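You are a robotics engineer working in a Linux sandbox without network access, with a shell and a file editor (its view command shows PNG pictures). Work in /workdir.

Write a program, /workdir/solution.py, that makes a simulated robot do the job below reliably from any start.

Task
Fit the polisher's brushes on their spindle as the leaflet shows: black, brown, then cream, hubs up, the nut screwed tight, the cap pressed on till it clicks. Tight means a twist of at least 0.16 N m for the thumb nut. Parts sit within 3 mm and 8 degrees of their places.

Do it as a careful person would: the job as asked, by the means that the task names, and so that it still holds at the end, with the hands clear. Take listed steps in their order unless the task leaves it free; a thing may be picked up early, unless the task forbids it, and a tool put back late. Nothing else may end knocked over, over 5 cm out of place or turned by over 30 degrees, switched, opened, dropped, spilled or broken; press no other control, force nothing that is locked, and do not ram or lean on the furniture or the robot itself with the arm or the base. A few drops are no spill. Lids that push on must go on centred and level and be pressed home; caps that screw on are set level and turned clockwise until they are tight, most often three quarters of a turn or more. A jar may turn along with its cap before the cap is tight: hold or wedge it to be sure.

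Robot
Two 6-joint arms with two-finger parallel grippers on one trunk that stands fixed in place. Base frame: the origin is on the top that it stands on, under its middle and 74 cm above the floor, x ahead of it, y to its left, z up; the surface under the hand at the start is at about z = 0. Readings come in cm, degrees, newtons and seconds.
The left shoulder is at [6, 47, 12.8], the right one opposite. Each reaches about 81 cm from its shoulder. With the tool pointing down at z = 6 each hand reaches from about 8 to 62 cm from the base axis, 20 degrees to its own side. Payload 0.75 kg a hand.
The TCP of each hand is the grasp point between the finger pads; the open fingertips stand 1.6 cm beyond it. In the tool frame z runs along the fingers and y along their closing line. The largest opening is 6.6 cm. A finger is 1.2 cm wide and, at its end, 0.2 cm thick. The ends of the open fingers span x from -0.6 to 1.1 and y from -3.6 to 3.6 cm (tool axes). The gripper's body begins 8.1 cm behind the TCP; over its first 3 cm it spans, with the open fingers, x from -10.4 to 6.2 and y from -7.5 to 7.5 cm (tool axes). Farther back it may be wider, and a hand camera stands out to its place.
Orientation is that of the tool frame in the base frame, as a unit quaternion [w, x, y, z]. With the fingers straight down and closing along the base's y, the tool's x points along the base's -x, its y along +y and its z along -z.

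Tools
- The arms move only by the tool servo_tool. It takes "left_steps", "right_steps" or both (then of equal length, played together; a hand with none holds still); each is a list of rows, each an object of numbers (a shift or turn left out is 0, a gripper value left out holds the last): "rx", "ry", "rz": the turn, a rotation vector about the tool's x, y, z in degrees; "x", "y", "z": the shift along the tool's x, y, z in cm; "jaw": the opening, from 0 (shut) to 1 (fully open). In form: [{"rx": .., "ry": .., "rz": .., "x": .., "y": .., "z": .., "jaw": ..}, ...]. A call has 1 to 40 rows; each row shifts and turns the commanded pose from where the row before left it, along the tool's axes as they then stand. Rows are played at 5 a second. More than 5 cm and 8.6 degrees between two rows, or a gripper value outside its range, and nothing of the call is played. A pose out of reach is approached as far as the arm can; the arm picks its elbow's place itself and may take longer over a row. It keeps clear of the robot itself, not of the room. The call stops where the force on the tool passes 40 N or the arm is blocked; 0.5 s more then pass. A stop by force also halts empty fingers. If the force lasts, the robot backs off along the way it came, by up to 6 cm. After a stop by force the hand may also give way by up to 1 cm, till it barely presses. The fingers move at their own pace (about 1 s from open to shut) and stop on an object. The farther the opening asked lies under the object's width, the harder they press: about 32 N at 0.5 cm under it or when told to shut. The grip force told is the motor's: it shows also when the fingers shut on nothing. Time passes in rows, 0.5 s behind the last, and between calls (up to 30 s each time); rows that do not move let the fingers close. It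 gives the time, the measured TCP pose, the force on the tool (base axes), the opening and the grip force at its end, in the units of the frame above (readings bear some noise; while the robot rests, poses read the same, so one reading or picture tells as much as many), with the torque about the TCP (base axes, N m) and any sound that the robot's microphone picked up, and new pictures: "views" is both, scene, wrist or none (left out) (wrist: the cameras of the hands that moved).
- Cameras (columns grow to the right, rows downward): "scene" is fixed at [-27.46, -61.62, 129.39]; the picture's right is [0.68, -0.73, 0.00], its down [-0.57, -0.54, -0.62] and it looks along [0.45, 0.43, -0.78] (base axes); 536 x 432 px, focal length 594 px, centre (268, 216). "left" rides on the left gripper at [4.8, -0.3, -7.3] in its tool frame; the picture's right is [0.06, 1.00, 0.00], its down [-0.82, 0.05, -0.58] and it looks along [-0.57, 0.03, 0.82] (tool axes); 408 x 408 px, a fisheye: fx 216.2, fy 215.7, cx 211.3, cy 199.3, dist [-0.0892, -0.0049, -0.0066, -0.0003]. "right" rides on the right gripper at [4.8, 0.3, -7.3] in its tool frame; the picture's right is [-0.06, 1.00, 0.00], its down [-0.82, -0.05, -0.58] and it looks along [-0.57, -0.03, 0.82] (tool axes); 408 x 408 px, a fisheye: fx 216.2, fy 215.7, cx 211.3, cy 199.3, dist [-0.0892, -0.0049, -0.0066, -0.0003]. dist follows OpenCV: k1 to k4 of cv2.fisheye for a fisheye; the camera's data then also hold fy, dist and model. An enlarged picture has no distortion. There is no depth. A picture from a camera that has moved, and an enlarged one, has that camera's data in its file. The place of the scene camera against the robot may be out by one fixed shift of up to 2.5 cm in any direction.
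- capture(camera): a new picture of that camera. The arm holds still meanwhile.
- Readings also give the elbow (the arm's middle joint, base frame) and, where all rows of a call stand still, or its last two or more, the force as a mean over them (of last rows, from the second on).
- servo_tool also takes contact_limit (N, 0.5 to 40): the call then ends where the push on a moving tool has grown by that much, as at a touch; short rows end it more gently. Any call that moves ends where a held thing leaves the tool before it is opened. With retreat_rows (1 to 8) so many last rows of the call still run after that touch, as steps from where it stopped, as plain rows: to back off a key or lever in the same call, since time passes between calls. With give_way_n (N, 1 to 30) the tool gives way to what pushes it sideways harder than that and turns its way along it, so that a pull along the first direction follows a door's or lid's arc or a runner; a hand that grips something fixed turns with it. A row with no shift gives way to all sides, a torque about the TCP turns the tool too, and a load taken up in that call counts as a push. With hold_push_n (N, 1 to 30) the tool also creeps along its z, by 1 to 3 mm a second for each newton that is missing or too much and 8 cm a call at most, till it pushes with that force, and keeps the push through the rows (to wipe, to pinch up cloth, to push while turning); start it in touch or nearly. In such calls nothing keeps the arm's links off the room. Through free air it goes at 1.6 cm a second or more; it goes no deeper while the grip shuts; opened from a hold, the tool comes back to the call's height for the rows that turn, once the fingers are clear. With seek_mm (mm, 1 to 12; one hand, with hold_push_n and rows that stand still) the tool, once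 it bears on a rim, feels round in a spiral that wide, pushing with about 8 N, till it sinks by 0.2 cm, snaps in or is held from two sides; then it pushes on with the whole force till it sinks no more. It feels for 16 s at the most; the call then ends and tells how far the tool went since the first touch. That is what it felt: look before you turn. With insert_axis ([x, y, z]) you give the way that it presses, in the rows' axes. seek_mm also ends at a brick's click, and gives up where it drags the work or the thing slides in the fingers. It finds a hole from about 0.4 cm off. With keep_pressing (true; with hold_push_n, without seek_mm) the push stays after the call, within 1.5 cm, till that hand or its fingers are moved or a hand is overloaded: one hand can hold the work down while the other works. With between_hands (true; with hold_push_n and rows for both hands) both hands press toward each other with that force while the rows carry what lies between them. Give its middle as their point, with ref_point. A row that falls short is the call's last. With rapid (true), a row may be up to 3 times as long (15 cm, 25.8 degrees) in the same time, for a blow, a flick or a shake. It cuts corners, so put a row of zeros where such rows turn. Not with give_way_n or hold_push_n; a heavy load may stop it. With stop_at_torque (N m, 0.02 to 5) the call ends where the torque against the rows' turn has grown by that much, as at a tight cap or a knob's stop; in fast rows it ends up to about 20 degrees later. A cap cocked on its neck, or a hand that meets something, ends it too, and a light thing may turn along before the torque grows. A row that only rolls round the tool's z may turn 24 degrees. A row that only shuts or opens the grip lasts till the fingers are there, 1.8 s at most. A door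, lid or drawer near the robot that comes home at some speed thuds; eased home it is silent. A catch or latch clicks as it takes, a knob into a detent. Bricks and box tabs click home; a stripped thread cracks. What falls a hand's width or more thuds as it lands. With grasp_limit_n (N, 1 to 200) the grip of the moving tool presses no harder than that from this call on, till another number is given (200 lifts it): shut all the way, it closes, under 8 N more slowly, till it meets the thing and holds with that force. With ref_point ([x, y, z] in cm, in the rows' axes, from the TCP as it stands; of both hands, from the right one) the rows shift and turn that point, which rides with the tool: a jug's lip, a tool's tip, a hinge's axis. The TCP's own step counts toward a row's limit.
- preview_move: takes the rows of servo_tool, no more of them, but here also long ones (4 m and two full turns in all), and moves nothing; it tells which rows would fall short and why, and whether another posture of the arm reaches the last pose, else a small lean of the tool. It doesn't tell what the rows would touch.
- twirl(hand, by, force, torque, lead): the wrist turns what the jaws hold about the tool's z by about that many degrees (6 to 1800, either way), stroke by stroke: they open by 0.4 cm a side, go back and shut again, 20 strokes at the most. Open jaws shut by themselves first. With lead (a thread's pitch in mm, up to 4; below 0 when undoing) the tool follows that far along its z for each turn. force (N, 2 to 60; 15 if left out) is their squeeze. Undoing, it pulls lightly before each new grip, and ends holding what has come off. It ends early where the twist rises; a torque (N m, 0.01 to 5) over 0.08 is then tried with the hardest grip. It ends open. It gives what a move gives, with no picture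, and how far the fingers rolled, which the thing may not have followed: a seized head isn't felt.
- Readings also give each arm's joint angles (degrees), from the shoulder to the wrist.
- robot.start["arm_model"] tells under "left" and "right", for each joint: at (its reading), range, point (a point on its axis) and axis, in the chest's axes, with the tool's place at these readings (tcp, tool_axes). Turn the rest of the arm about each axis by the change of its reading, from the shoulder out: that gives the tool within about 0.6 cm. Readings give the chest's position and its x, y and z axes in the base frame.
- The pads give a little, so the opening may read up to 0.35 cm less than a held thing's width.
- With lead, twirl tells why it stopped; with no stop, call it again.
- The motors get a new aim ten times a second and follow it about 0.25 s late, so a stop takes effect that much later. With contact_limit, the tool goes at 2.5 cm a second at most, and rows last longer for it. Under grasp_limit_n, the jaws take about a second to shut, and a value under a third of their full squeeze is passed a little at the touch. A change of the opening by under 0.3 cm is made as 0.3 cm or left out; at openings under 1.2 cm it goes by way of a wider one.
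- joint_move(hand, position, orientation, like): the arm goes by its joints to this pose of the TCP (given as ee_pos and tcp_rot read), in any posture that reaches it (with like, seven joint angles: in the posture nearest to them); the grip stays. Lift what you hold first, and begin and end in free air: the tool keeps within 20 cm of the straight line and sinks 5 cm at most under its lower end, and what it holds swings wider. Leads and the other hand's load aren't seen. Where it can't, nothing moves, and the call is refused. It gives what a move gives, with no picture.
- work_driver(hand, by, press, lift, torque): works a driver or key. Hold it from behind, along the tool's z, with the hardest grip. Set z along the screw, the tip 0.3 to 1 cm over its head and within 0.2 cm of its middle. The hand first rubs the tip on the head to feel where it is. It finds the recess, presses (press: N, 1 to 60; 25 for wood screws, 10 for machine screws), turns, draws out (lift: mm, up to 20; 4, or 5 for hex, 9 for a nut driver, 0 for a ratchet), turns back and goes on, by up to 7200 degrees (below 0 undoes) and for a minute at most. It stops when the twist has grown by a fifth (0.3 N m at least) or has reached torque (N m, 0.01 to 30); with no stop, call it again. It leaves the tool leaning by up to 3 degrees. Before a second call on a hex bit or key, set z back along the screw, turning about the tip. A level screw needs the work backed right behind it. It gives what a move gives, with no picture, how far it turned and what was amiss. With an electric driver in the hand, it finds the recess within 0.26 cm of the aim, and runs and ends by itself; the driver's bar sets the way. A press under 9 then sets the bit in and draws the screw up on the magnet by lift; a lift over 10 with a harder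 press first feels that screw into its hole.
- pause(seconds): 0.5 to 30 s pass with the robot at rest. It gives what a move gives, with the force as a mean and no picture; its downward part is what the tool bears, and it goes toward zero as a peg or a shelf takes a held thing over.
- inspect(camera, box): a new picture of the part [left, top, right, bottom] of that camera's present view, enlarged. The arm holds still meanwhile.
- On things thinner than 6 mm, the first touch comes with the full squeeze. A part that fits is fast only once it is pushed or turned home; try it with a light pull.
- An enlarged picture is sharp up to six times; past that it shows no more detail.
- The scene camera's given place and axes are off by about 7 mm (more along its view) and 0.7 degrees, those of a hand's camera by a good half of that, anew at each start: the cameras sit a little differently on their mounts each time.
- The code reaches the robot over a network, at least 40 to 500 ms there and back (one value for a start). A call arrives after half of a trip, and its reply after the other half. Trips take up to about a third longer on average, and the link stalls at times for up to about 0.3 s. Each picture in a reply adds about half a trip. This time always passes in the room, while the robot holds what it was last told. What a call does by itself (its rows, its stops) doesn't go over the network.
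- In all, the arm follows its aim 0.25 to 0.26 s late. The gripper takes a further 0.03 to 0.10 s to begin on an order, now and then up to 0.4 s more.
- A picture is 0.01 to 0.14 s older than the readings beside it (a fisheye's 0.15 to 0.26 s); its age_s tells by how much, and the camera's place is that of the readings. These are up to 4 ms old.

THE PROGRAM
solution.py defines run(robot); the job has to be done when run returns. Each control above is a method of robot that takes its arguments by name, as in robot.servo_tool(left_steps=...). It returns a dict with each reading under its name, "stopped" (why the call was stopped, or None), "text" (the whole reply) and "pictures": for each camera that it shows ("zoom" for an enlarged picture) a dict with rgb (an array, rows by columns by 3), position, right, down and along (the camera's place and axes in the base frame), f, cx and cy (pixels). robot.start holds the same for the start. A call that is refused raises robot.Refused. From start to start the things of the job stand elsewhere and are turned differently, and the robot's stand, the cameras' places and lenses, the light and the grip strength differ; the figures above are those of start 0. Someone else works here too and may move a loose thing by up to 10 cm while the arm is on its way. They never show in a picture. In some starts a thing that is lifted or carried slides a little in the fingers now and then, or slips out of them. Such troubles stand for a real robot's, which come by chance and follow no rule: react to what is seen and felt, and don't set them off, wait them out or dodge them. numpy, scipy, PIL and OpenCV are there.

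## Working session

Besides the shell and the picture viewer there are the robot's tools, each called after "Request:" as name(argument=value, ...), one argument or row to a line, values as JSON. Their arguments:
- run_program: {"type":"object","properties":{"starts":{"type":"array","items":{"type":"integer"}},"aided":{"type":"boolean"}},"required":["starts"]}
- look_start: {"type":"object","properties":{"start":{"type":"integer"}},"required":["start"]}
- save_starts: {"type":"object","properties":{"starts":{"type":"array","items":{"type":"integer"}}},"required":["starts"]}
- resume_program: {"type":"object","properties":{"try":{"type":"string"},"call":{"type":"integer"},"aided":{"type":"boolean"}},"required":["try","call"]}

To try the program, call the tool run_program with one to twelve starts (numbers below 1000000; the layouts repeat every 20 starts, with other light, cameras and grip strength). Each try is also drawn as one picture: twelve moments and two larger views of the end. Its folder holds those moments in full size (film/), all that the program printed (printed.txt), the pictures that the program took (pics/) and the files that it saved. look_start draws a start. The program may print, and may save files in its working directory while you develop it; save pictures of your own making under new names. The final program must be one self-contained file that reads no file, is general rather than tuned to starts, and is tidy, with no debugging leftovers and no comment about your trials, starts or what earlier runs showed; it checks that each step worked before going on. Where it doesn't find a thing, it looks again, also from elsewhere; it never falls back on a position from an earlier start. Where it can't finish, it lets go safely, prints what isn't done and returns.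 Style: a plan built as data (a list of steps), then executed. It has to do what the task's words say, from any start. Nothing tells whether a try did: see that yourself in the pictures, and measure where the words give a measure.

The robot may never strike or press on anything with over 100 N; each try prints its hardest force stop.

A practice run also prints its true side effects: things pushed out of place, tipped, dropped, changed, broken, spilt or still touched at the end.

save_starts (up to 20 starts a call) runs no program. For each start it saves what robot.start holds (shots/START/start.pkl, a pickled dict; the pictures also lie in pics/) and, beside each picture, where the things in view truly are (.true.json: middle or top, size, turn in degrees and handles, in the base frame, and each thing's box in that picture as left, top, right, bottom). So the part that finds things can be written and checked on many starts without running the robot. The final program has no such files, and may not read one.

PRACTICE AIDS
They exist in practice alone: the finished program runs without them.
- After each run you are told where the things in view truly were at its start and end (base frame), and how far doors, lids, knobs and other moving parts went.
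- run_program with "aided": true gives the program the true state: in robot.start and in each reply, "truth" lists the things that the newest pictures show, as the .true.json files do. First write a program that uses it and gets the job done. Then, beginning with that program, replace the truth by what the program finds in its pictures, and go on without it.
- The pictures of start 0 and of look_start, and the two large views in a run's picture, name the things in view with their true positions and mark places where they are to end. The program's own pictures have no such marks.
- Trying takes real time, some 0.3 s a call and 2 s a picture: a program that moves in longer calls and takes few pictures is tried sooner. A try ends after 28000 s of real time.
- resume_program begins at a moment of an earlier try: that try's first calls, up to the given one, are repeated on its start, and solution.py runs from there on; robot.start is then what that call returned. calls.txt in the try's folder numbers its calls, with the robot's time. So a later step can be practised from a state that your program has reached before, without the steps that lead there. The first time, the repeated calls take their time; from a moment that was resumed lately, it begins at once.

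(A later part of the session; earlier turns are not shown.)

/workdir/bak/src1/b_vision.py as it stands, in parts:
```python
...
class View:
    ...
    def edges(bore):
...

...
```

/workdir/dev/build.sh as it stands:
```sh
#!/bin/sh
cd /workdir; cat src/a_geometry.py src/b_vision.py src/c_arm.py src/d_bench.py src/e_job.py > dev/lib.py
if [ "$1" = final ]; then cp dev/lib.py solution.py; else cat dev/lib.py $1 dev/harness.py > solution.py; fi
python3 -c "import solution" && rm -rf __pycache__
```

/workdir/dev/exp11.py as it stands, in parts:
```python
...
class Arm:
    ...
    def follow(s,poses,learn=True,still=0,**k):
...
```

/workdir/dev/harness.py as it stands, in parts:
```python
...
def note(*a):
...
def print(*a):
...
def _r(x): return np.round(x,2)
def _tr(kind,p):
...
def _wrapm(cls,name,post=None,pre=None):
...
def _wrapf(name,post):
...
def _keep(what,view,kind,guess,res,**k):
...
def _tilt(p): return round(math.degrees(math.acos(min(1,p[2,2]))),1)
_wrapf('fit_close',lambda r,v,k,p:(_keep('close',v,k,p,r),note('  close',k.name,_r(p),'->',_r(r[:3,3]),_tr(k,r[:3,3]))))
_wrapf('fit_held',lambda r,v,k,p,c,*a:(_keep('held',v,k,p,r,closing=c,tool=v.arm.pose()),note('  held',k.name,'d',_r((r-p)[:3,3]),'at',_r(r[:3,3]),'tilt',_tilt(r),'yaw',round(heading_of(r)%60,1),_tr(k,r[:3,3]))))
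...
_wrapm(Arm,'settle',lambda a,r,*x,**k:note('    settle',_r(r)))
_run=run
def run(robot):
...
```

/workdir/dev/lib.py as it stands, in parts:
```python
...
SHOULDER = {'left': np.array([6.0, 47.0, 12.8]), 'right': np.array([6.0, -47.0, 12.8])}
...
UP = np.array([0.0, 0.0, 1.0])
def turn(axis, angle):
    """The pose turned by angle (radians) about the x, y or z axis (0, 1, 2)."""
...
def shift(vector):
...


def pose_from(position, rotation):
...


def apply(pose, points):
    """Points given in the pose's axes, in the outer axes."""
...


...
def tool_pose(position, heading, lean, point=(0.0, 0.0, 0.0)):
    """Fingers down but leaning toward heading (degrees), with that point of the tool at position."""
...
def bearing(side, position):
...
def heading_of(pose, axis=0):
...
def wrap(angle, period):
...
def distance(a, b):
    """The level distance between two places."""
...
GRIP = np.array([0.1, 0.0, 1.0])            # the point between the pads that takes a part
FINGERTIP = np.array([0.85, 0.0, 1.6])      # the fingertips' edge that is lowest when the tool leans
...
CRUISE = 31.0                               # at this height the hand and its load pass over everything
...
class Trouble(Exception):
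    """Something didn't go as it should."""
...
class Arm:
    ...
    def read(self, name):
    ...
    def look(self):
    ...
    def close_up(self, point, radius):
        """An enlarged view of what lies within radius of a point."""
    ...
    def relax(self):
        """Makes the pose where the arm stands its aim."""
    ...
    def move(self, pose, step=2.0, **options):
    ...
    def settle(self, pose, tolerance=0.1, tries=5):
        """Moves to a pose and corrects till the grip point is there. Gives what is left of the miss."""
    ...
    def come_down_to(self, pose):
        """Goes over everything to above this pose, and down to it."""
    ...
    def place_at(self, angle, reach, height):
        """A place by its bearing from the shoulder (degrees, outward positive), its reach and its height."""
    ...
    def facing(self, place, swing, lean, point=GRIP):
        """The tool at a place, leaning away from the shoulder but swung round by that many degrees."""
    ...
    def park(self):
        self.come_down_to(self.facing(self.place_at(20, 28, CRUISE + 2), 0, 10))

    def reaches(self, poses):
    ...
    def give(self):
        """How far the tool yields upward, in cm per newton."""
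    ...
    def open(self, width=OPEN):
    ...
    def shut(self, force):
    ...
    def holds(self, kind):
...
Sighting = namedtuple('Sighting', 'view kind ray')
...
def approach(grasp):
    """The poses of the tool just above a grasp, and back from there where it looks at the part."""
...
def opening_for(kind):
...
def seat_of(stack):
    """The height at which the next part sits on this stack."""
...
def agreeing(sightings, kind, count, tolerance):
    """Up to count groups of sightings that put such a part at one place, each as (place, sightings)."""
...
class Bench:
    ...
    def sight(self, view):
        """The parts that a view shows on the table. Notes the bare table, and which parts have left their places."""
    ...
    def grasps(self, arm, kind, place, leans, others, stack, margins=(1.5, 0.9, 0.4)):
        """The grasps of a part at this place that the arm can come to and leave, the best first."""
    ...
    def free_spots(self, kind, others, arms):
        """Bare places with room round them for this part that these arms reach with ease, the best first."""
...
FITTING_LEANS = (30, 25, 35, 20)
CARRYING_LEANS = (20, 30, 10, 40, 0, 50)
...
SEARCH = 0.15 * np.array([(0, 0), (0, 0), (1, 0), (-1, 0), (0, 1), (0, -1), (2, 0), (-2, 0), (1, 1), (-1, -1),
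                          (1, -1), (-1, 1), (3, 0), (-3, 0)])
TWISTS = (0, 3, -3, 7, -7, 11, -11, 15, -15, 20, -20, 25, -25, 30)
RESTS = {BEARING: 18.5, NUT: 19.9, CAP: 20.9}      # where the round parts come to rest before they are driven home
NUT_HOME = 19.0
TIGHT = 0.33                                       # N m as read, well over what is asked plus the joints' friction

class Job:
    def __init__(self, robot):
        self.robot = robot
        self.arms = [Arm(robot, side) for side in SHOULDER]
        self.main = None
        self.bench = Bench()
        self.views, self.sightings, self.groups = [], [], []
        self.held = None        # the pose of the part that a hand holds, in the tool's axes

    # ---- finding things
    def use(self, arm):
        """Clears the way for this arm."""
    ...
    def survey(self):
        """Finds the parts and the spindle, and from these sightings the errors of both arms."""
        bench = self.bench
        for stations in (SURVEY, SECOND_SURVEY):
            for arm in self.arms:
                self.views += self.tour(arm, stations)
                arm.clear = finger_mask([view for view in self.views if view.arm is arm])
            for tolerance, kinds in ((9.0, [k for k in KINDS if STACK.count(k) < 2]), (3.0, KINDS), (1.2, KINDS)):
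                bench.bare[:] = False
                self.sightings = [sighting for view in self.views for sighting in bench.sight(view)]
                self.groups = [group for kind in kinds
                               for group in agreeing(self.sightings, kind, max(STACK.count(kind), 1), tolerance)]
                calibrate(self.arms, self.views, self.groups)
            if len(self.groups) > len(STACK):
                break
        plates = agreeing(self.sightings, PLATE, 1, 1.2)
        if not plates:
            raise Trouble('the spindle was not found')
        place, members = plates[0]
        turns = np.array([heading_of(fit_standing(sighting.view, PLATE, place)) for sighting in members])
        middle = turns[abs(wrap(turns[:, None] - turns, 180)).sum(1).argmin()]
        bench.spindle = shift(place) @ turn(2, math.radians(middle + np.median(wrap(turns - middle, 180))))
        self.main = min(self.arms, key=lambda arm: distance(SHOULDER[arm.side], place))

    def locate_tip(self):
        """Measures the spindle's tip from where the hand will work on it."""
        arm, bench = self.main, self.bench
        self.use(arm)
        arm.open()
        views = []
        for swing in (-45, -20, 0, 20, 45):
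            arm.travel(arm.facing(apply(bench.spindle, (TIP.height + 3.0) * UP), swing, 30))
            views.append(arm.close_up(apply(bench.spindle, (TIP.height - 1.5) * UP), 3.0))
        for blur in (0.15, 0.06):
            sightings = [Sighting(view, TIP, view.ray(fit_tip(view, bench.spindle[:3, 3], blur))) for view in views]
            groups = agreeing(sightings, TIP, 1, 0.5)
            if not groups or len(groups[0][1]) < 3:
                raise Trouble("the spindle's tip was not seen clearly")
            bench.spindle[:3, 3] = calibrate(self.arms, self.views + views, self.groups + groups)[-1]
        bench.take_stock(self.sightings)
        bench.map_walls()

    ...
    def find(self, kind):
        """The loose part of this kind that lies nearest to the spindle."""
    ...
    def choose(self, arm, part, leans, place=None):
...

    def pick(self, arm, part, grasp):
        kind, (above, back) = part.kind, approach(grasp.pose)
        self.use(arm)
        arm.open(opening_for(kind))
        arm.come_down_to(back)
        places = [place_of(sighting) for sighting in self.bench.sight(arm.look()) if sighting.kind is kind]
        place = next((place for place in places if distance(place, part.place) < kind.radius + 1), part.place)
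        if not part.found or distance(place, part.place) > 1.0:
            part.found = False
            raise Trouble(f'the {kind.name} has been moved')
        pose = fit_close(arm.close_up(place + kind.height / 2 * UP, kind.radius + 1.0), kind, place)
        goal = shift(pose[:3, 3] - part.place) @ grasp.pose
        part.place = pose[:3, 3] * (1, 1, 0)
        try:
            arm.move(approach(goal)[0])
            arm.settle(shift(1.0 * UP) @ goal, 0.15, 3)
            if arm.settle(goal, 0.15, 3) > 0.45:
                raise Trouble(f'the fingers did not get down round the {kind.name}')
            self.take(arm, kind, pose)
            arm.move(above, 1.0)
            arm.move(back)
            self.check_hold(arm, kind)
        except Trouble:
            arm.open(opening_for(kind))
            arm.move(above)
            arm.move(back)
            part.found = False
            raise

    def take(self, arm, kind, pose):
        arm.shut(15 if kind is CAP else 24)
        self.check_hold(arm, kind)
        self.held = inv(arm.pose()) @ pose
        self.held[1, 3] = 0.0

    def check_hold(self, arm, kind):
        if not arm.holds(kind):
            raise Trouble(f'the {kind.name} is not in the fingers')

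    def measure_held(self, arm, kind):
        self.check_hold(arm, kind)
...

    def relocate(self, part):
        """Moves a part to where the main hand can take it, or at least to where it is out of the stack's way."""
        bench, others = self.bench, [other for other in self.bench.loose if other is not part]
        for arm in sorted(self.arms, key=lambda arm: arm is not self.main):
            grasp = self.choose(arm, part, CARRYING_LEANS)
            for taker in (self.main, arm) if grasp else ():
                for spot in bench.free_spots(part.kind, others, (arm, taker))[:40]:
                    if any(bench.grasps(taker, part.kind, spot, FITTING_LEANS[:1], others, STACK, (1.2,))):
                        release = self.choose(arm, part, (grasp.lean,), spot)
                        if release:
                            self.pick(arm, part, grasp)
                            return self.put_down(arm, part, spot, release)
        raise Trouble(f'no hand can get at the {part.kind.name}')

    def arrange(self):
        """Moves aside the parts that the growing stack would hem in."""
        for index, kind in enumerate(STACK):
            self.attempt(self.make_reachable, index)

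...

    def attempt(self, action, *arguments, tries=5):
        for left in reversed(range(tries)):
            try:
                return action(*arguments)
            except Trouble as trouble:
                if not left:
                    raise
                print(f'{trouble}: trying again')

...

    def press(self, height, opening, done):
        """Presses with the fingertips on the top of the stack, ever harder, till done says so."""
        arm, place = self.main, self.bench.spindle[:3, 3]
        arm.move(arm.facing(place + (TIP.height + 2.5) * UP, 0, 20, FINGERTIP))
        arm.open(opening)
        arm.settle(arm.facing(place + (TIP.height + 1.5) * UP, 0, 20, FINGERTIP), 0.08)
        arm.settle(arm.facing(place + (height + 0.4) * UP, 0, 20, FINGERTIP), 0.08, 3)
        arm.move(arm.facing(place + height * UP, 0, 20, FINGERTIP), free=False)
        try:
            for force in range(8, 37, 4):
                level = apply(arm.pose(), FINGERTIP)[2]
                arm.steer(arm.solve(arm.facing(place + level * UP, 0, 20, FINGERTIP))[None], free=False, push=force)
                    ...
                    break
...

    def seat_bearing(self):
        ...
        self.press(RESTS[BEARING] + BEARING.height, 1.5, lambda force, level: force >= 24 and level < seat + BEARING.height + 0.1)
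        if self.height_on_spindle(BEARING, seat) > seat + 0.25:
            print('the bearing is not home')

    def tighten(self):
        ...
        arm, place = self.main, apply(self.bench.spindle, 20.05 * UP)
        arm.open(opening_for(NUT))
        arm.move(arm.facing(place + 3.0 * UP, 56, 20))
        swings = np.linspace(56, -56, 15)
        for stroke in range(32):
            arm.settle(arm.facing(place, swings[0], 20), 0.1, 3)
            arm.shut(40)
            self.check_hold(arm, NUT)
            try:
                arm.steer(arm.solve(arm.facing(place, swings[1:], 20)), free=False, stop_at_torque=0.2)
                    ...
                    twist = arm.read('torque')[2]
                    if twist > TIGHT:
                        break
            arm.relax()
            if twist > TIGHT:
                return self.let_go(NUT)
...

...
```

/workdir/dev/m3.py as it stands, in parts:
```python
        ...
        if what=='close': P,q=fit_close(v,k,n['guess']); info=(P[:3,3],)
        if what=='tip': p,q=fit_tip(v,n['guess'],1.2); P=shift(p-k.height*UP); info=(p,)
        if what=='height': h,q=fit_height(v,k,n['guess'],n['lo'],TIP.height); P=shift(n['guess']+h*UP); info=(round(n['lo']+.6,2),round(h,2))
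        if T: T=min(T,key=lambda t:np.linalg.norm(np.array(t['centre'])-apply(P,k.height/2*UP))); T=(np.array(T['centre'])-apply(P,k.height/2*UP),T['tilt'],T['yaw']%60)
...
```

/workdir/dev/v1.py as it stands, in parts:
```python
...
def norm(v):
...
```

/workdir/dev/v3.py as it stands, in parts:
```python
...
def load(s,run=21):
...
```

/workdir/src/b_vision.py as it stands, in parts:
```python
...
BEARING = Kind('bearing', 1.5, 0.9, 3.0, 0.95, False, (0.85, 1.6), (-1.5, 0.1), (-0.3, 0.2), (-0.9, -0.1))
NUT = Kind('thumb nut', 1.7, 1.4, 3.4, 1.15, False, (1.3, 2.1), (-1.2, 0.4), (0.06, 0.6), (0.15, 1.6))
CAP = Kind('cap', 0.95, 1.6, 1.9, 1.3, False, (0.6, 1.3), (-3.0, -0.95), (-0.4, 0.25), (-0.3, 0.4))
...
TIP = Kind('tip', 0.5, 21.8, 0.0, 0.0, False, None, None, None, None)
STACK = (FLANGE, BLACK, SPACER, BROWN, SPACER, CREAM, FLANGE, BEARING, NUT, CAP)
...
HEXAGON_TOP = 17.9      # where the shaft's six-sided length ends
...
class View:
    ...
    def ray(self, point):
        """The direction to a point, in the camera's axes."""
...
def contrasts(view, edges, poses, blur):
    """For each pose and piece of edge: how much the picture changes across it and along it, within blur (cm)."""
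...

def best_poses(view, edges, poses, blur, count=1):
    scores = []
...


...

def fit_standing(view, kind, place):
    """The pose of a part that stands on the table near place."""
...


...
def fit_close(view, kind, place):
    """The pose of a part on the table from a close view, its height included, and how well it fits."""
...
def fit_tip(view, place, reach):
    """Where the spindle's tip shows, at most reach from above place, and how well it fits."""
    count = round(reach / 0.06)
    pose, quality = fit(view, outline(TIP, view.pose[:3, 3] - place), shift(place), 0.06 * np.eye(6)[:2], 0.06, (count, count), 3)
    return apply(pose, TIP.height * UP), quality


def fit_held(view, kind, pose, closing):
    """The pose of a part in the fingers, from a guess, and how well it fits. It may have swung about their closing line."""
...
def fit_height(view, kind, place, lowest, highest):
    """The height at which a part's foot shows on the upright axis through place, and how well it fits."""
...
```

View /workdir/dev/s1.png

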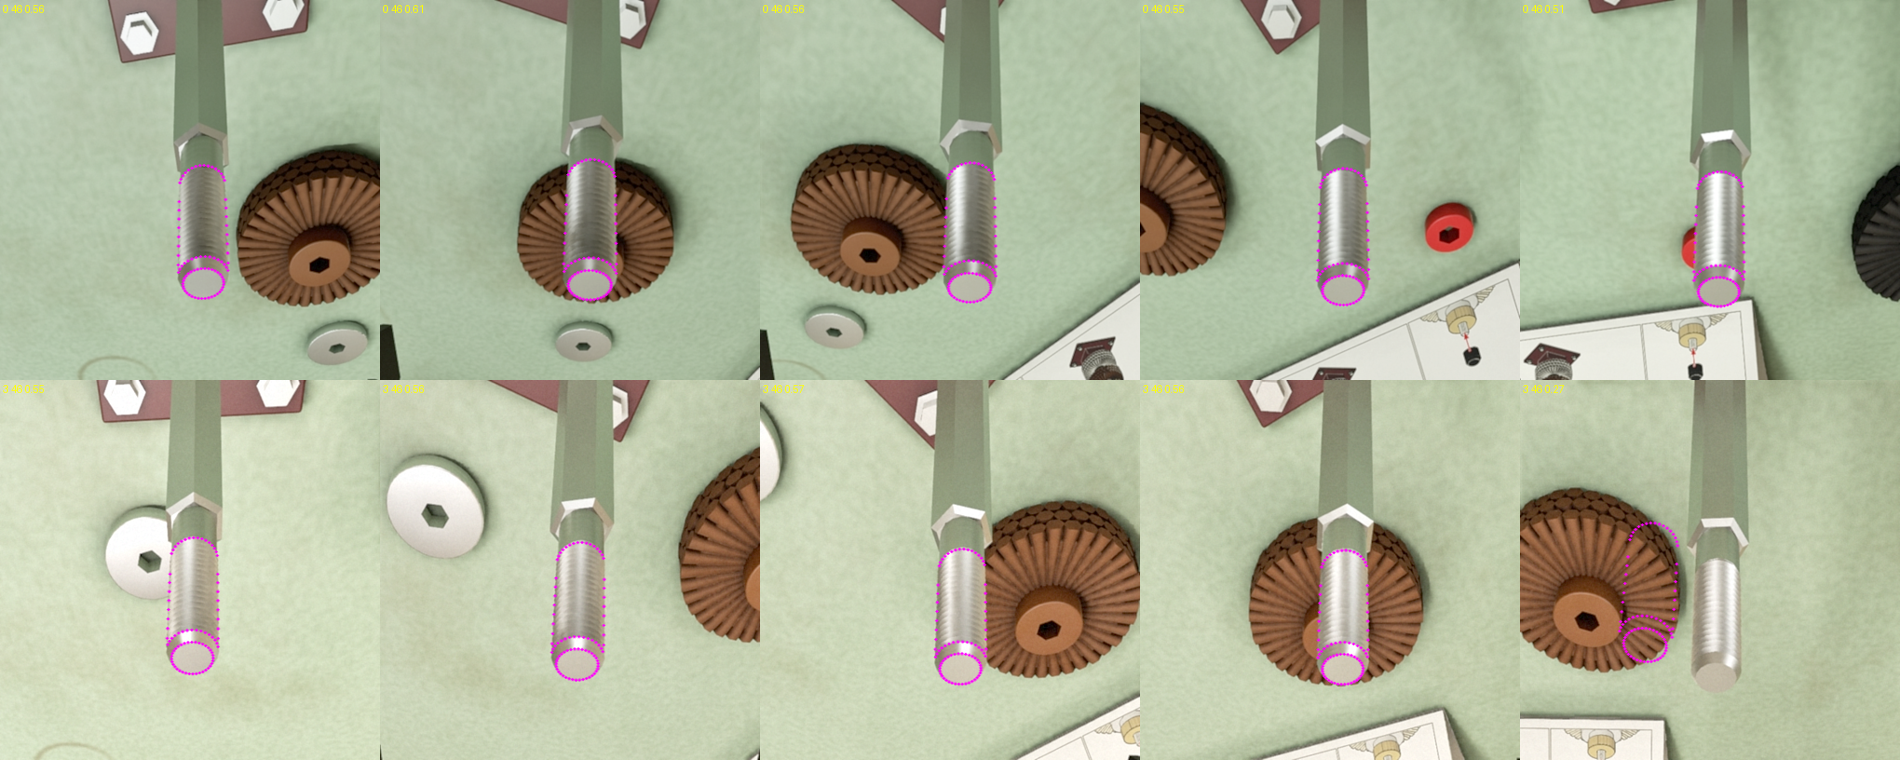

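View /workdir/dev/s.png

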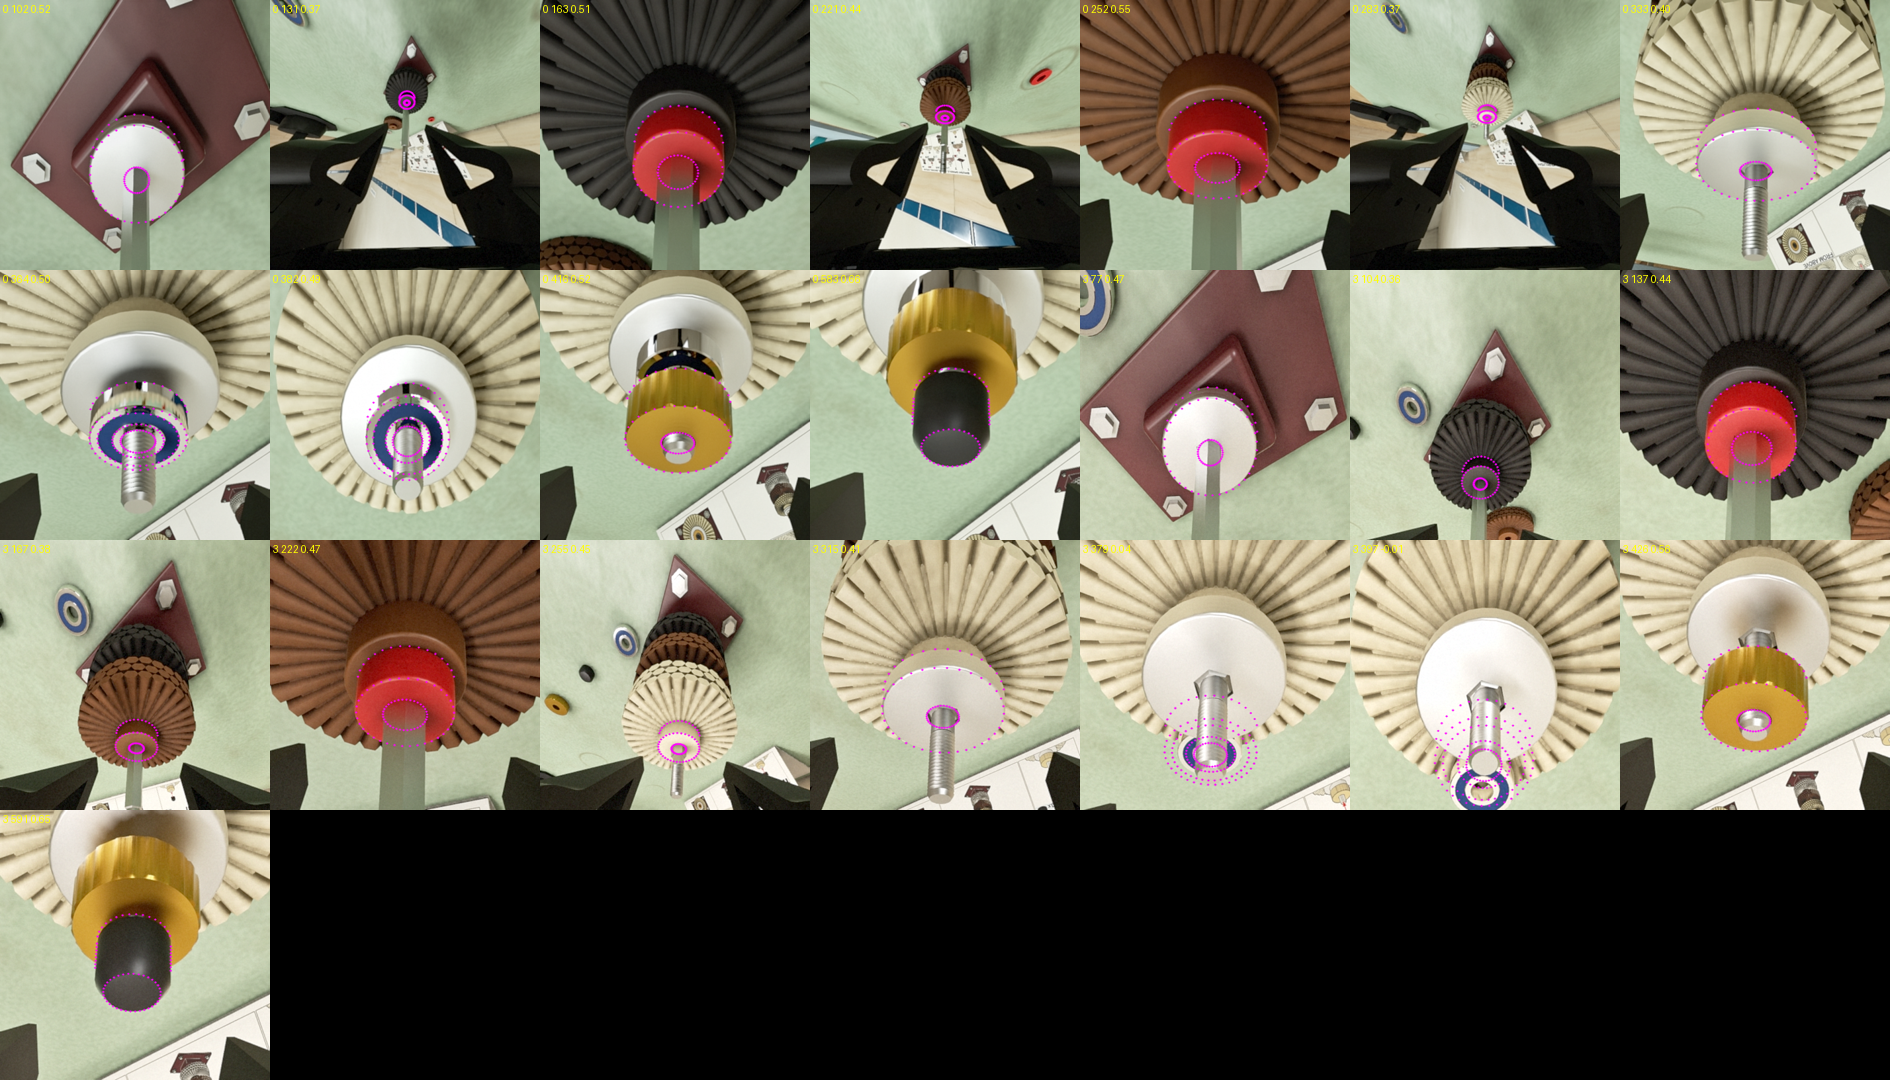

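```bash
cd /workdir && python3 - <<'E'
s=open('src/b_vision.py').read()
a=s.index('def best_poses'); b=s.index('def fit_standing')
s=s[:a]+'''def best_poses(view, edges, pose, moves, counts, blur):
    """Of the poses up to so many moves away, those that suit the picture better than their neighbours, the best first."""
    steps = np.array(list(itertools.product(*(range(-count, count + 1) for count in counts)))) @ moves
    poses = pose @ pose_from(steps[:, :3], Rotation.from_rotvec(steps[:, 3:], degrees=True))
    scores = []
    for first in range(0, len(poses), 2000):
        across, along = contrasts(view, edges, poses[first:first + 2000], blur)
        scores.extend((np.sqrt(across) - 0.5 * np.sqrt(along)).mean(1))
    scores = np.reshape(scores, 2 * np.array(counts) + 1)
    peaks = (scores == ndimage.maximum_filter(scores, 3)).ravel()
    return poses[peaks][np.argsort(-scores.ravel()[peaks])]


def fit(view, edges, pose, moves, blur, counts=None, tries=1):
    """Moves the pose till the edges lie on those in the picture. Gives that pose, and how well they do (0 to 1).

    moves: shifts and turns (degrees) in the pose's axes, each worth about blur (cm) in the picture.
    counts: how many of each to try at first, either way. tries: how many of the best to follow up.
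    """
    pixel = np.linalg.norm(apply(pose, edges.mean((0, 1))) - view.pose[:3, 3]) / view.focal[0]
    moves, near, results = np.array(moves), [2 if len(moves) < 4 else 1] * len(moves), []
    for pose in best_poses(view, edges, pose, moves, counts or near, blur)[:tries]:
        share = 0.7
        while share * blur > 0.1 * pixel:
            pose = best_poses(view, edges, pose, share * moves, near, share * blur)[0]
            share *= 0.7
        across, along = contrasts(view, edges, pose[None], 2 * pixel)
        results.append((pose, np.mean((across - along) / (across + along + 0.03))))
    return max(results, key=lambda result: result[1])


'''+s[b:]
s=s.replace("0.06, (count, count), 3)","0.06, (count, count), 12)")
open('src/b_vision.py','w').write(s)

s=open('src/c_arm.py').read()
s=s.replace("""        self.come_down_to(self.facing(self.place_at(20, 28, CRUISE + 2), 0, 10))
""","""        place = self.place_at(20, 28, CRUISE + 2)
        if np.linalg.norm(apply(self.pose(), GRIP) - place) > 2:
            self.come_down_to(self.facing(place, 0, 10))
""")
open('src/c_arm.py','w').write(s)

s=open('src/e_job.py').read()
s=s.replace("""        self.held = None        # the pose of the part that a hand holds, in the tool's axes
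""","""        self.carrier = self.load = None     # the arm that has a part in its fingers, and that part
        self.held = None                    # the part's pose in the tool's axes
        self.yaw = 0.0                      # the turn that it is to have on the spindle
""")
s=s.replace("""        for blur in (0.15, 0.06):
            sightings = [Sighting(view, TIP, view.ray(fit_tip(view, bench.spindle[:3, 3], blur))) for view in views]
            groups = agreeing(sightings, TIP, 1, 0.5)
""","""        for reach in (1.5, 0.3):
            fits = [(view, *fit_tip(view, bench.spindle[:3, 3], reach)) for view in views]
            sightings = [Sighting(view, TIP, view.ray(tip)) for view, tip, quality in fits if quality > CLEAR]
            groups = agreeing(sightings, TIP, 1, 0.8)
""")
s=s.replace("NUT_HOME = 19.0\n","CLEAR = 0.3                                        # from this quality on, a fit is believed\n")
a=s.index('    def pick('); b=s.index('    def relocate(')
s=s[:a]+'''    def pick(self, arm, part, grasp):
        kind, (above, back) = part.kind, approach(grasp.pose)
        self.use(arm)
        arm.open(opening_for(kind))
        arm.come_down_to(back)
        self.bench.sight(arm.look())
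        pose, quality = fit_close(arm.close_up(part.place + (kind.height - 0.5) * UP, kind.grip / 2 + 1.6), kind, part.place)
        if not part.found or quality < 1.3 * CLEAR:
            part.found = False
            raise Trouble(f'the {kind.name} is not where it was')
        goal = shift(pose[:3, 3] - part.place) @ grasp.pose
        part.place, part.found = pose[:3, 3] * (1, 1, 0), False
        try:
            arm.move(approach(goal)[0])
            arm.settle(shift(1.0 * UP) @ goal, 0.15, 3)
            if arm.settle(goal, 0.2, 2) > 0.45:
                raise Trouble(f'the fingers did not get down round the {kind.name}')
            self.take(arm, part, pose)
        except Trouble:
            arm.open(opening_for(kind))
            raise
        finally:
            arm.move(above, 1.0)
            arm.move(back)
        self.check_hold()

    def take(self, arm, part, pose):
        arm.shut(15 if part.kind is CAP else 30)
        self.carrier, self.load, self.held = arm, part, inv(arm.pose()) @ pose
        self.held[1, 3] = 0.0
        self.check_hold()

    def check_hold(self):
        if not self.carrier.holds(self.load.kind):
            raise Trouble(f'the {self.load.kind.name} is not in the fingers')

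    def held_pose(self):
        return self.carrier.pose() @ self.held

    def measure_held(self):
        arm, kind = self.carrier, self.load.kind
        self.check_hold()
        view = arm.close_up(apply(self.held_pose(), (kind.height - 0.4) * UP), kind.grip / 2 + 1.0)
        pose, quality = fit_held(view, kind, self.held_pose(), arm.pose()[:3, 1])
        held = inv(arm.pose()) @ pose
        if quality < 1.3 * CLEAR or not -5 < math.degrees(math.atan2(-held[0, 2], -held[2, 2])) < 54:
            raise Trouble(f'the {kind.name} lies askew in the fingers')
        self.held = held

    def release(self):
        self.carrier.open(opening_for(self.load.kind))
        self.carrier = self.load = None

    def put_down(self, spot, grasp):
        arm, part, (above, back) = self.carrier, self.load, approach(grasp.pose)
        arm.come_down_to(back)
        try:
            self.measure_held()
            goal = shift(spot) @ turn(2, math.radians(heading_of(grasp.pose @ self.held))) @ inv(self.held)
        except Trouble:
            self.check_hold()
            goal = shift(0.5 * UP) @ grasp.pose
        arm.move(above)
        arm.settle(shift(0.8 * UP) @ goal, 0.2, 2)
        arm.move(goal, 0.5, free=False)
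        self.check_hold()
        self.release()
        part.place, part.found = spot, True
        arm.move(above)
        arm.move(back)

    def spots_for(self, arm, part, leans):
        """Where this arm can put a part down, and how: within the main hand's reach if that can be done."""
        bench, others = self.bench, [other for other in self.bench.loose if other is not part]
        for taker in (self.main, arm):
            for spot in bench.free_spots(part.kind, others, (arm, taker))[:40]:
                if any(bench.grasps(taker, part.kind, spot, FITTING_LEANS[:1], others, STACK, (1.2,))):
                    release = self.choose(arm, part, leans, spot)
                    if release:
                        yield spot, release

    def free_hand(self):
        """After a mishap, lets go of what a hand still holds: on the spindle if it is there, else on the table."""
        arm, part = self.carrier, self.load
        if arm is None:
            return
        if self.threaded():
            return self.let_go()
        if arm.holds(part.kind):
            lean = math.degrees(math.acos(-self.held[2, 2]))
            for spot, release in self.spots_for(arm, part, (lean,)):
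                return self.put_down(spot, release)
            raise Trouble(f'there is no room to put the {part.kind.name} down')
        part.place = self.held_pose()[:3, 3] * (1, 1, 0)
        self.release()

'''+s[b:]
a=s.index('    def relocate('); b=s.index('    def arrange(')
s=s[:a]+'''    def relocate(self, part):
        """Moves a part to where the main hand can take it, or at least to where it is out of the stack's way."""
        for arm in sorted(self.arms, key=lambda arm: arm is not self.main):
            grasp = self.choose(arm, part, CARRYING_LEANS)
            for spot, release in self.spots_for(arm, part, (grasp.lean,)) if grasp else ():
                self.pick(arm, part, grasp)
                return self.put_down(spot, release)
        raise Trouble(f'no hand can get at the {part.kind.name}')

'''+s[b:]
a=s.index('    def attempt('); b=s.index('    def press(')
s=s[:a]+'''    def attempt(self, action, *arguments, tries=6):
        for left in reversed(range(tries)):
            try:
                self.free_hand()
                return action(*arguments)
            except Trouble as trouble:
                if not left:
                    raise
                print(f'{trouble}: trying again')

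    # ---- the spindle

    def on_spindle(self, height, twist=0.0, offset=(0.0, 0.0)):
        """The tool's pose that has the held part's foot at this height on the spindle."""
        place = self.bench.spindle[:3, 3]
        outward = turn(2, math.radians(bearing(self.main.side, place)))
        return shift(place + apply(outward, (*offset, height))) @ turn(2, math.radians(self.yaw + twist)) @ inv(self.held)

    def held_height(self):
        return self.held_pose()[2, 3]

    def threaded(self):
        """Whether the held part has the spindle in its bore."""
        pose = self.held_pose()
        return distance(pose[:3, 3], self.bench.spindle[:3, 3]) < 0.5 and pose[2, 3] < TIP.height - 0.35 and pose[2, 2] > 0.97

    def sink(self, height, twist=0.0, offset=(0.0, 0.0), force=7.0):
        """Lowers the held part step by step, with no more than this force. Tells whether it got to that height."""
        stalls, step = 0, np.clip(force * self.main.give(), 0.3, 1.2)
        while stalls < 2:
            before = self.held_height()
            if before < height:
                return True
            self.main.move(self.on_spindle(before - step, twist, offset), 0.5, free=False)
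            stalls = stalls + 1 if self.held_height() > before - 0.3 * step else 0
        return False

    def aim(self):
        """Measures the held part and chooses its turn on the spindle, with the hand leaning away from its shoulder."""
        self.measure_held()
        self.yaw = bearing(self.main.side, self.bench.spindle[:3, 3]) - heading_of(inv(self.held), 2)
        if self.load.kind.hexagon:
            self.yaw += wrap(heading_of(self.bench.spindle) - self.yaw, 60)

    def enter(self):
        """Gets the held part over the spindle's tip."""
        arm = self.main
        for offset in SEARCH:
            self.aim()
            arm.settle(self.on_spindle(TIP.height + 0.35, 0.0, offset), 0.07, 6)
            if self.sink(TIP.height - 0.6, 0.0, offset):
                self.measure_held()
                if self.threaded():
                    return
            arm.move(self.on_spindle(TIP.height + 0.8, 0.0, offset), 0.5, free=False)
        raise Trouble(f'the {self.load.kind.name} does not go over the tip')

    def key(self):
        """Gets the held part's bore onto the shaft's six-sided length, and lowers it as far as the hand can follow."""
        arm, kind, seat = self.main, self.load.kind, seat_of(self.bench.stack)
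        arm.move(self.on_spindle(HEXAGON_TOP + 0.4), 1.0, free=False)
        for twist in TWISTS:
            if self.sink(HEXAGON_TOP - 0.55, twist):
                lean = math.degrees(math.acos(-self.on_spindle(seat)[2, 2]))
                lowest = TIP.height - np.interp(lean, (20, 30), (8.3, 10.3)) - kind.level
                if self.held_height() > max(seat, lowest) + 0.4:
                    arm.move(self.on_spindle(max(seat, lowest) + 0.15, twist), 1.0, free=False)
                return
        raise Trouble(f'the {kind.name} does not go onto the six-sided shaft')

    def let_go(self):
        arm = self.main
        arm.relax()
        self.release()
        arm.move(arm.pose() @ shift(-5.0 * UP))

    def height_on_spindle(self, kind, rest):
        """How high the foot of such a part is on the spindle, by the main hand's camera; None if there is none."""
        place = self.bench.spindle[:3, 3]
        for low, high in ((rest - 0.8, rest + 0.8), (HEXAGON_TOP - 1.0, TIP.height)):
            view = self.main.close_up(place + ((low + high) / 2 + kind.height - 0.5) * UP, kind.grip / 2 + (high - low + 1.5) / 2)
            height, quality = fit_height(view, kind, place, low, high)
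            if quality > CLEAR:
                return height
        return None

    def fetch(self, part):
        """Brings a part from the table and gets it over the spindle's tip."""
        arm, kind = self.main, part.kind
        grasp = self.choose(arm, part, FITTING_LEANS)
        if not grasp:
            self.relocate(part)
            grasp = self.choose(arm, part, FITTING_LEANS)
        if not grasp:
            raise Trouble(f'the {kind.name} is out of reach')
        self.pick(arm, part, grasp)
        arm.come_down_to(arm.facing(apply(self.bench.spindle, (TIP.height + 2.0 + kind.level) * UP), 0, grasp.lean))
        self.on_trial = part
        self.enter()

    def retake(self, part, height):
        """Takes a part again that has stuck on the spindle."""
        arm, place = self.main, apply(self.bench.spindle, height * UP)
        grasp = arm.facing(place + part.kind.level * UP, 0, FITTING_LEANS[0])
        arm.open(opening_for(part.kind))
        arm.move(grasp @ shift(-4.0 * UP))
        arm.settle(grasp, 0.15, 3)
        self.take(arm, part, shift(place))
        self.aim()

    def mount(self, kind):
        """Takes the next part as far as its place on the spindle, from wherever it is now."""
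        arm, bench = self.main, self.bench
        rest, height = RESTS.get(kind, seat_of(bench.stack)), None
        if self.on_trial:
            self.use(arm)
            arm.open()
            arm.come_down_to(arm.facing(apply(bench.spindle, (TIP.height + 3.0) * UP), 0, 30))
            height = self.height_on_spindle(kind, rest)
        if height is None or height > rest + 0.45:
            if height is None:
                self.on_trial = None
                self.fetch(self.find(kind))
            else:
                self.retake(self.on_trial, height)
            if kind.hexagon:
                self.key()
            else:
                arm.move(self.on_spindle(min(rest + 0.4, self.held_height())), 1.0, free=False)
                self.sink(rest + 0.05)
            self.let_go()
            height = self.height_on_spindle(kind, rest)
        if height is None or height > rest + 0.45:
            raise Trouble(f'the {kind.name} is not in its place')
        bench.loose.remove(self.on_trial)
        bench.stack.append(kind)
        self.on_trial = None

    def fit(self, kind):
        self.attempt(self.mount, kind)

'''+s[b:]
s=s.replace("        self.yaw = 0.0   ","        self.on_trial = None                # the part that may be on the spindle, but hasn't been seen in its place\n        self.yaw = 0.0   ")
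s=s.replace("""        if self.height_on_spindle(BEARING, seat) > seat + 0.25:
            print('the bearing is not home')""","""        if (self.height_on_spindle(BEARING, seat) or TIP.height) > seat + 0.3:
            print('the bearing is not home')""")
s=s.replace("""            self.check_hold(arm, NUT)
""","""            if not arm.holds(NUT):
                raise Trouble('the nut is not in the fingers')
""")
s=s.replace("""            if twist > TIGHT:
                return self.let_go(NUT)
            arm.open(opening_for(NUT))
""","""            arm.open(opening_for(NUT))
            if twist > TIGHT:
                return arm.move(arm.pose() @ shift(-5.0 * UP))
""")
s=s.replace("""        for arm in self.arms:
            arm.open()
            arm.park()
""","""        self.attempt(self.free_hand)
        for arm in self.arms:
            arm.open()
            arm.park()
""")
open('src/e_job.py','w').write(s)

s=open('dev/harness.py').read()
a=s.index("_wrapf('fit_close'"); b=s.index('_run=run')
s=s[:a]+'''_wrapf('fit_close',lambda r,v,k,p:(_keep('close',v,k,p,r[0],q=r[1]),note('  close',k.name,_r(p),'->',_r(r[0][:3,3]),'q',_r(r[1]),_tr(k,r[0][:3,3]))))
_wrapf('fit_held',lambda r,v,k,p,c,*a:(_keep('held',v,k,p,r[0],q=r[1],closing=c,tool=v.arm.pose()),note('  held',k.name,'d',_r((r[0]-p)[:3,3]),'at',_r(r[0][:3,3]),'tilt',_tilt(r[0]),'yaw',round(heading_of(r[0])%60,1),'q',_r(r[1]),_tr(k,r[0][:3,3]))))
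_wrapf('fit_tip',lambda r,v,p,b:(_keep('tip',v,TIP,p.copy(),r[0],q=r[1]),note('  tip',_r(r[0]),'q',_r(r[1]))))
_wrapf('fit_height',lambda r,v,k,p,lo,hi:(_keep('height',v,k,p.copy(),r[0],q=r[1],lo=lo,hi=hi),note('  height',k.name,round((lo+hi)/2,2),'->',_r(r[0]),'q',_r(r[1]),_tr(k,p+r[0]*UP))))
_wrapm(Job,'locate_tip',lambda j,r:note('spindle',_r(j.bench.spindle[:3,3]),round(heading_of(j.bench.spindle),1),j.main.side,round(distance(SHOULDER[j.main.side],j.bench.spindle[:3,3]),1),[_r(a.errors) for a in j.arms]))
_wrapm(Job,'survey',lambda j,r:note('survey',len(j.views),[(m[0].kind.name,len(m)) for p,m in j.groups],_r(j.bench.spindle[:3,3])))
_wrapm(Job,'pick',pre=lambda j,a,p,g:note('pick',p.kind.name,a.side,_r(p.place),'lean',g.lean,'swing',round(wrap(heading_of(g.pose,2)-bearing(a.side,p.place),360))))
_wrapm(Job,'put_down',pre=lambda j,s,g:note('put',j.load.kind.name,j.carrier.side,_r(s)))
_wrapm(Job,'tour',pre=lambda j,a,st:note('tour',a.side,len(st),[p.kind.name for p in j.bench.loose if not p.found]))
_wrapm(Job,'take',lambda j,r,a,p,*x:note('  take',_r(a.read('gripper_width')),_r(a.read('gripper_force')),'in tool',_r(apply(j.held,p.kind.level*UP)),a.read('wrist_force')))
def _sunk(j,r,h,twist=0,offset=(0,0),**k):
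    p=(j.main.pose()@j.held)[:3,3]-j.bench.spindle[:3,3]; note('  sink',round(h,2),twist,_r(offset),r,_r(apply(turn(2,-math.radians(bearing(j.main.side,j.bench.spindle[:3,3]))),p)),j.main.read('wrist_force'))
_wrapm(Job,'sink',_sunk)
_wrapm(Arm,'settle',lambda a,r,*x,**k:note('    settle',_r(r)))
_wrapm(Arm,'relax',pre=lambda a:note('    relax',_r(apply(a.pose(),GRIP)),'swing',round(wrap(heading_of(a.pose(),2)-bearing(a.side,apply(a.pose(),GRIP)),360)),a.read('wrist_force'),a.read('torque')))
_wrapm(Arm,'steer',lambda a,r,*x,**k:k.get('push') and note('    push',k['push'],_r(apply(a.pose(),FINGERTIP)),a.read('wrist_force')))
PLAN=[(n,getattr(Job,f.__name__),*a) for n,f,*a in PLAN]
'''+s[b:]
open('dev/harness.py','w').write(s)
s=open('dev/m3.py').read()
s=s.replace("n['lo'],TIP.height)","n['lo'],n.get('hi',TIP.height))").replace("n['guess'],1.2)","n['guess'],1.5)")
open('dev/m3.py','w').write(s)
E
dev/build.sh; python3 dev/m3.py 22 0,3 tip "" 5 380; python3 dev/m3.py 22 0,3 held | cut -c1-100; cat dev/v6.py; python3 - <<'E'
exec(open('/workdir/dev/lib.py').read())
g=tool_pose([0,0,0],0,30); h=inv(g); print(math.degrees(math.atan2(-h[0,2],-h[2,2])))
E
```

```text
0 46 tip [36.49  1.38 21.8 ] q 0.56  t 0.1
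0 46 tip [36.53  1.41 21.8 ] q 0.61  t 0.1
0 46 tip [36.53  1.44 21.8 ] q 0.56  t 0.1
0 46 tip [36.53  1.49 21.8 ] q 0.55  t 0.1
0 46 tip [36.6   1.49 21.8 ] q 0.50  t 0.1
3 46 tip [35.64 11.15 21.8 ] q 0.55  t 0.1
3 46 tip [35.72 11.13 21.8 ] q 0.56  t 0.1
3 46 tip [35.76 11.22 21.8 ] q 0.57  t 0.1
3 46 tip [35.78 11.29 21.8 ] q 0.55  t 0.1
3 46 tip [35.85 11.3  21.8 ] q 0.46  t 0.1
0 65 cap [0.09 0.15 0.79] 0.7 51.2 q 0.66 (array([-0.43, -0.7 ,  0.12]), 1, 15.0) t 0.2
0 87 flange [0.33 0.07 0.73] 0.3 49.7 q 0.71 (array([-0.76, -0.44,  0.04]), 1, 20.0) t 0.3
0 120 black brush [0.16 0.08 1.24] 0.1 57.4 q 0.62 (array([-0.74, -0.52, -0.01]), 0, 27.0) t 0.3
0 148 spacer [0.04 0.09 0.76] 0.4 56.5 q 0.79 (array([-0.78, -0.38,  0.06]), 0, 26.0) t 0.3
0 184 brown brush [-0.01  0.2   1.21] 0.4 43.5 q 0.67 (array([-0.25, -0.74,  0.08]), 1, 14.0) t 0.3
0 207 brown brush [0.16 0.09 0.77] 1.0 30.9 q 0.68 (array([-0.75, -0.53,  0.01]), 1, 0.0) t 0.3
0 238 spacer [0.14 0.09 0.77] 0.9 52.5 q 0.79 (array([-0.79, -0.43,  0.06]), 1, 23.0) t 0.2
0 268 cream brush [0.19 0.1  1.  ] 1.3 2.6 q 0.62 (array([-0.72, -0.5 ,  0.01]), 1, 31.0) t 0.3
0 300 flange [0.01 0.06 0.89] 1.0 49.5 q 0.68 (array([-0.51, -0.38,  0.08]), 1, 18.0) t 0.3
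0 323 flange [0.18 0.1  0.81] 0.8 5.0 q 0.71 (array([-0.75, -0.44,  0.01]), 1, 35.0) t 0.3
0 350 bearing [0.34 0.12 0.65] 0.6 21.3 q 0.79 (array([-0.69, -0.56, -0.  ]), 1, 41.0) t 0.4
0 402 thumb nut [0.27 0.08 0.74] 1.1 11.9 q 0.81 (array([-0.77, -0.51, -0.  ]), 1, 54.0) t 0.2
0 571 cap [-0.03  0.09  0.76] 0.5 10.5 q 0.57 (array([-0.8 , -0.39,  0.11]), 1, 24.0) t 0.2
3 62 flange [ 0.18 -0.03  0.79] 0.5 49.4 q 0.69 (array([ 0.13, -0.29, -0.23]), 0, 17.0) t 0.3
3 95 black brush [-0.02 -0.06  1.12] 0.1 59.4 q 0.55 (array([ 0.16, -0.29, -0.29]), 0, 31.0) t 0.3
3 121 spacer [ 0.16 -0.07  0.61] 1.1 22.0 q 0.77 (array([ 0.13, -0.29, -0.24]), 1, 51.0) t 0.2
3 153 brown brush [-0.09 -0.05  1.06] 0.2 48.6 q 0.58 (array([ 0.15, -0.35, -0.22]), 0, 18.0) t 0.3
3 184 spacer [0.37 0.17 0.68] 0.4 34.5 q 0.81 (array([ 0.35,  0.33, -0.18]), 1, 5.0) t 0.2
3 206 spacer [ 0.23 -0.06  0.54] 0.2 40.3 q 0.77 (array([ 0.16, -0.31, -0.19]), 1, 9.0) t 0.3
3 241 cream brush [-0.09 -0.05  0.84] 0.8 15.3 q 0.67 (array([ 0.13, -0.28, -0.32]), 1, 44.0) t 0.3
3 302 flange [ 0.2  -0.05  0.76] 1.3 55.5 q 0.70 (array([ 0.08, -0.3 , -0.28]), 1, 24.0) t 0.3
3 333 bearing [ 0.19 -0.07  0.67] 1.4 38.5 q 0.74 (array([ 0.71, -0.49, -0.07]), 1, 40.0) t 0.4
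3 357 bearing [ 0.27 -0.05  0.61] 0.3 28.0 q 0.80 (array([ 0.17, -0.42, -0.28]), 0, 9.0) t 0.4
3 366 bearing [0.7  0.25 1.27] 36.6 31.9 q 0.57 (array([ 0.17, -0.84,  0.81]), 51, 47.0) t 0.4
3 413 thumb nut [-0.03 -0.07  0.77] 0.4 26.7 q 0.79 (array([ 0.1 , -0.31, -0.22]), 0, 46.0) t 0.3
3 583 cap [-0.01 -0.06  0.8 ] 0.7 18.9 q 0.66 (array([ 0.  , -0.22, -0.08]), 0, 19.0) t 0.2
exec(open('dev/v3.py').read().split("if __name__=='__main__':\n    out")[0])
data=pickle.load(open('dev/obs.pkl','rb'))
S=np.r_[.8,.4,.4,2.5,1.5,2.5,.3,.3,.5,.4,.4,.4,.5,.3,.2]
out=[];ims=[]
for (s,side),(m,Q,P,rays,kn) in data.items():
    def mnt(x): return shift(x[6:9]+m[:3,3])@pose_from(np.zeros(3),Rotation.from_rotvec(x[9:12],degrees=True))@shift(-m[:3,3])@m
    def res(x):
        C=shift(x[12:15])@forward(side,Q+np.radians(x[:6]))@mnt(x)
        d=np.einsum('nij,ni->nj',C[:,:3,:3],P-C[:,:3,3]); d/=np.linalg.norm(d,axis=1,keepdims=True)
        e=(d-rays)*216/.25; n=np.linalg.norm(e,axis=1,keepdims=True)
        return np.r_[(e*(1+n**2/4)**-.35).ravel(),x/S]
    x=least_squares(res,np.zeros(15)).x
    v=load(s)[side][1][0]; v.pose=mnt(x)
    G=np.stack(np.broadcast_arrays(np.arange(2,-2,-.02)[:,None],np.arange(-5,5,.02),1.6),-1)
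    im=v.sample(G,v.light.astype(np.float32)); dark=im<.55*np.median(im); r=[]
    for sg in (-1,1):
        pts=G[dark&(sg*G[...,1]>2)]; a=pts[np.argmax(pts@[1,-sg*.3,0])]; b=np.abs(pts[abs(pts[:,0]-a[0]+.6)<.2][:,1]).min(); r+=[a[0],sg*b]
    out.append([(r[0]+r[2])/2,(r[1]+r[3])/2,(r[3]-r[1])/2,r[0]-r[2]]); print(s,side,np.array(out[-1]),x[6:9])
print(np.mean(out,0),np.std(out,0))
29.999999999999996
```

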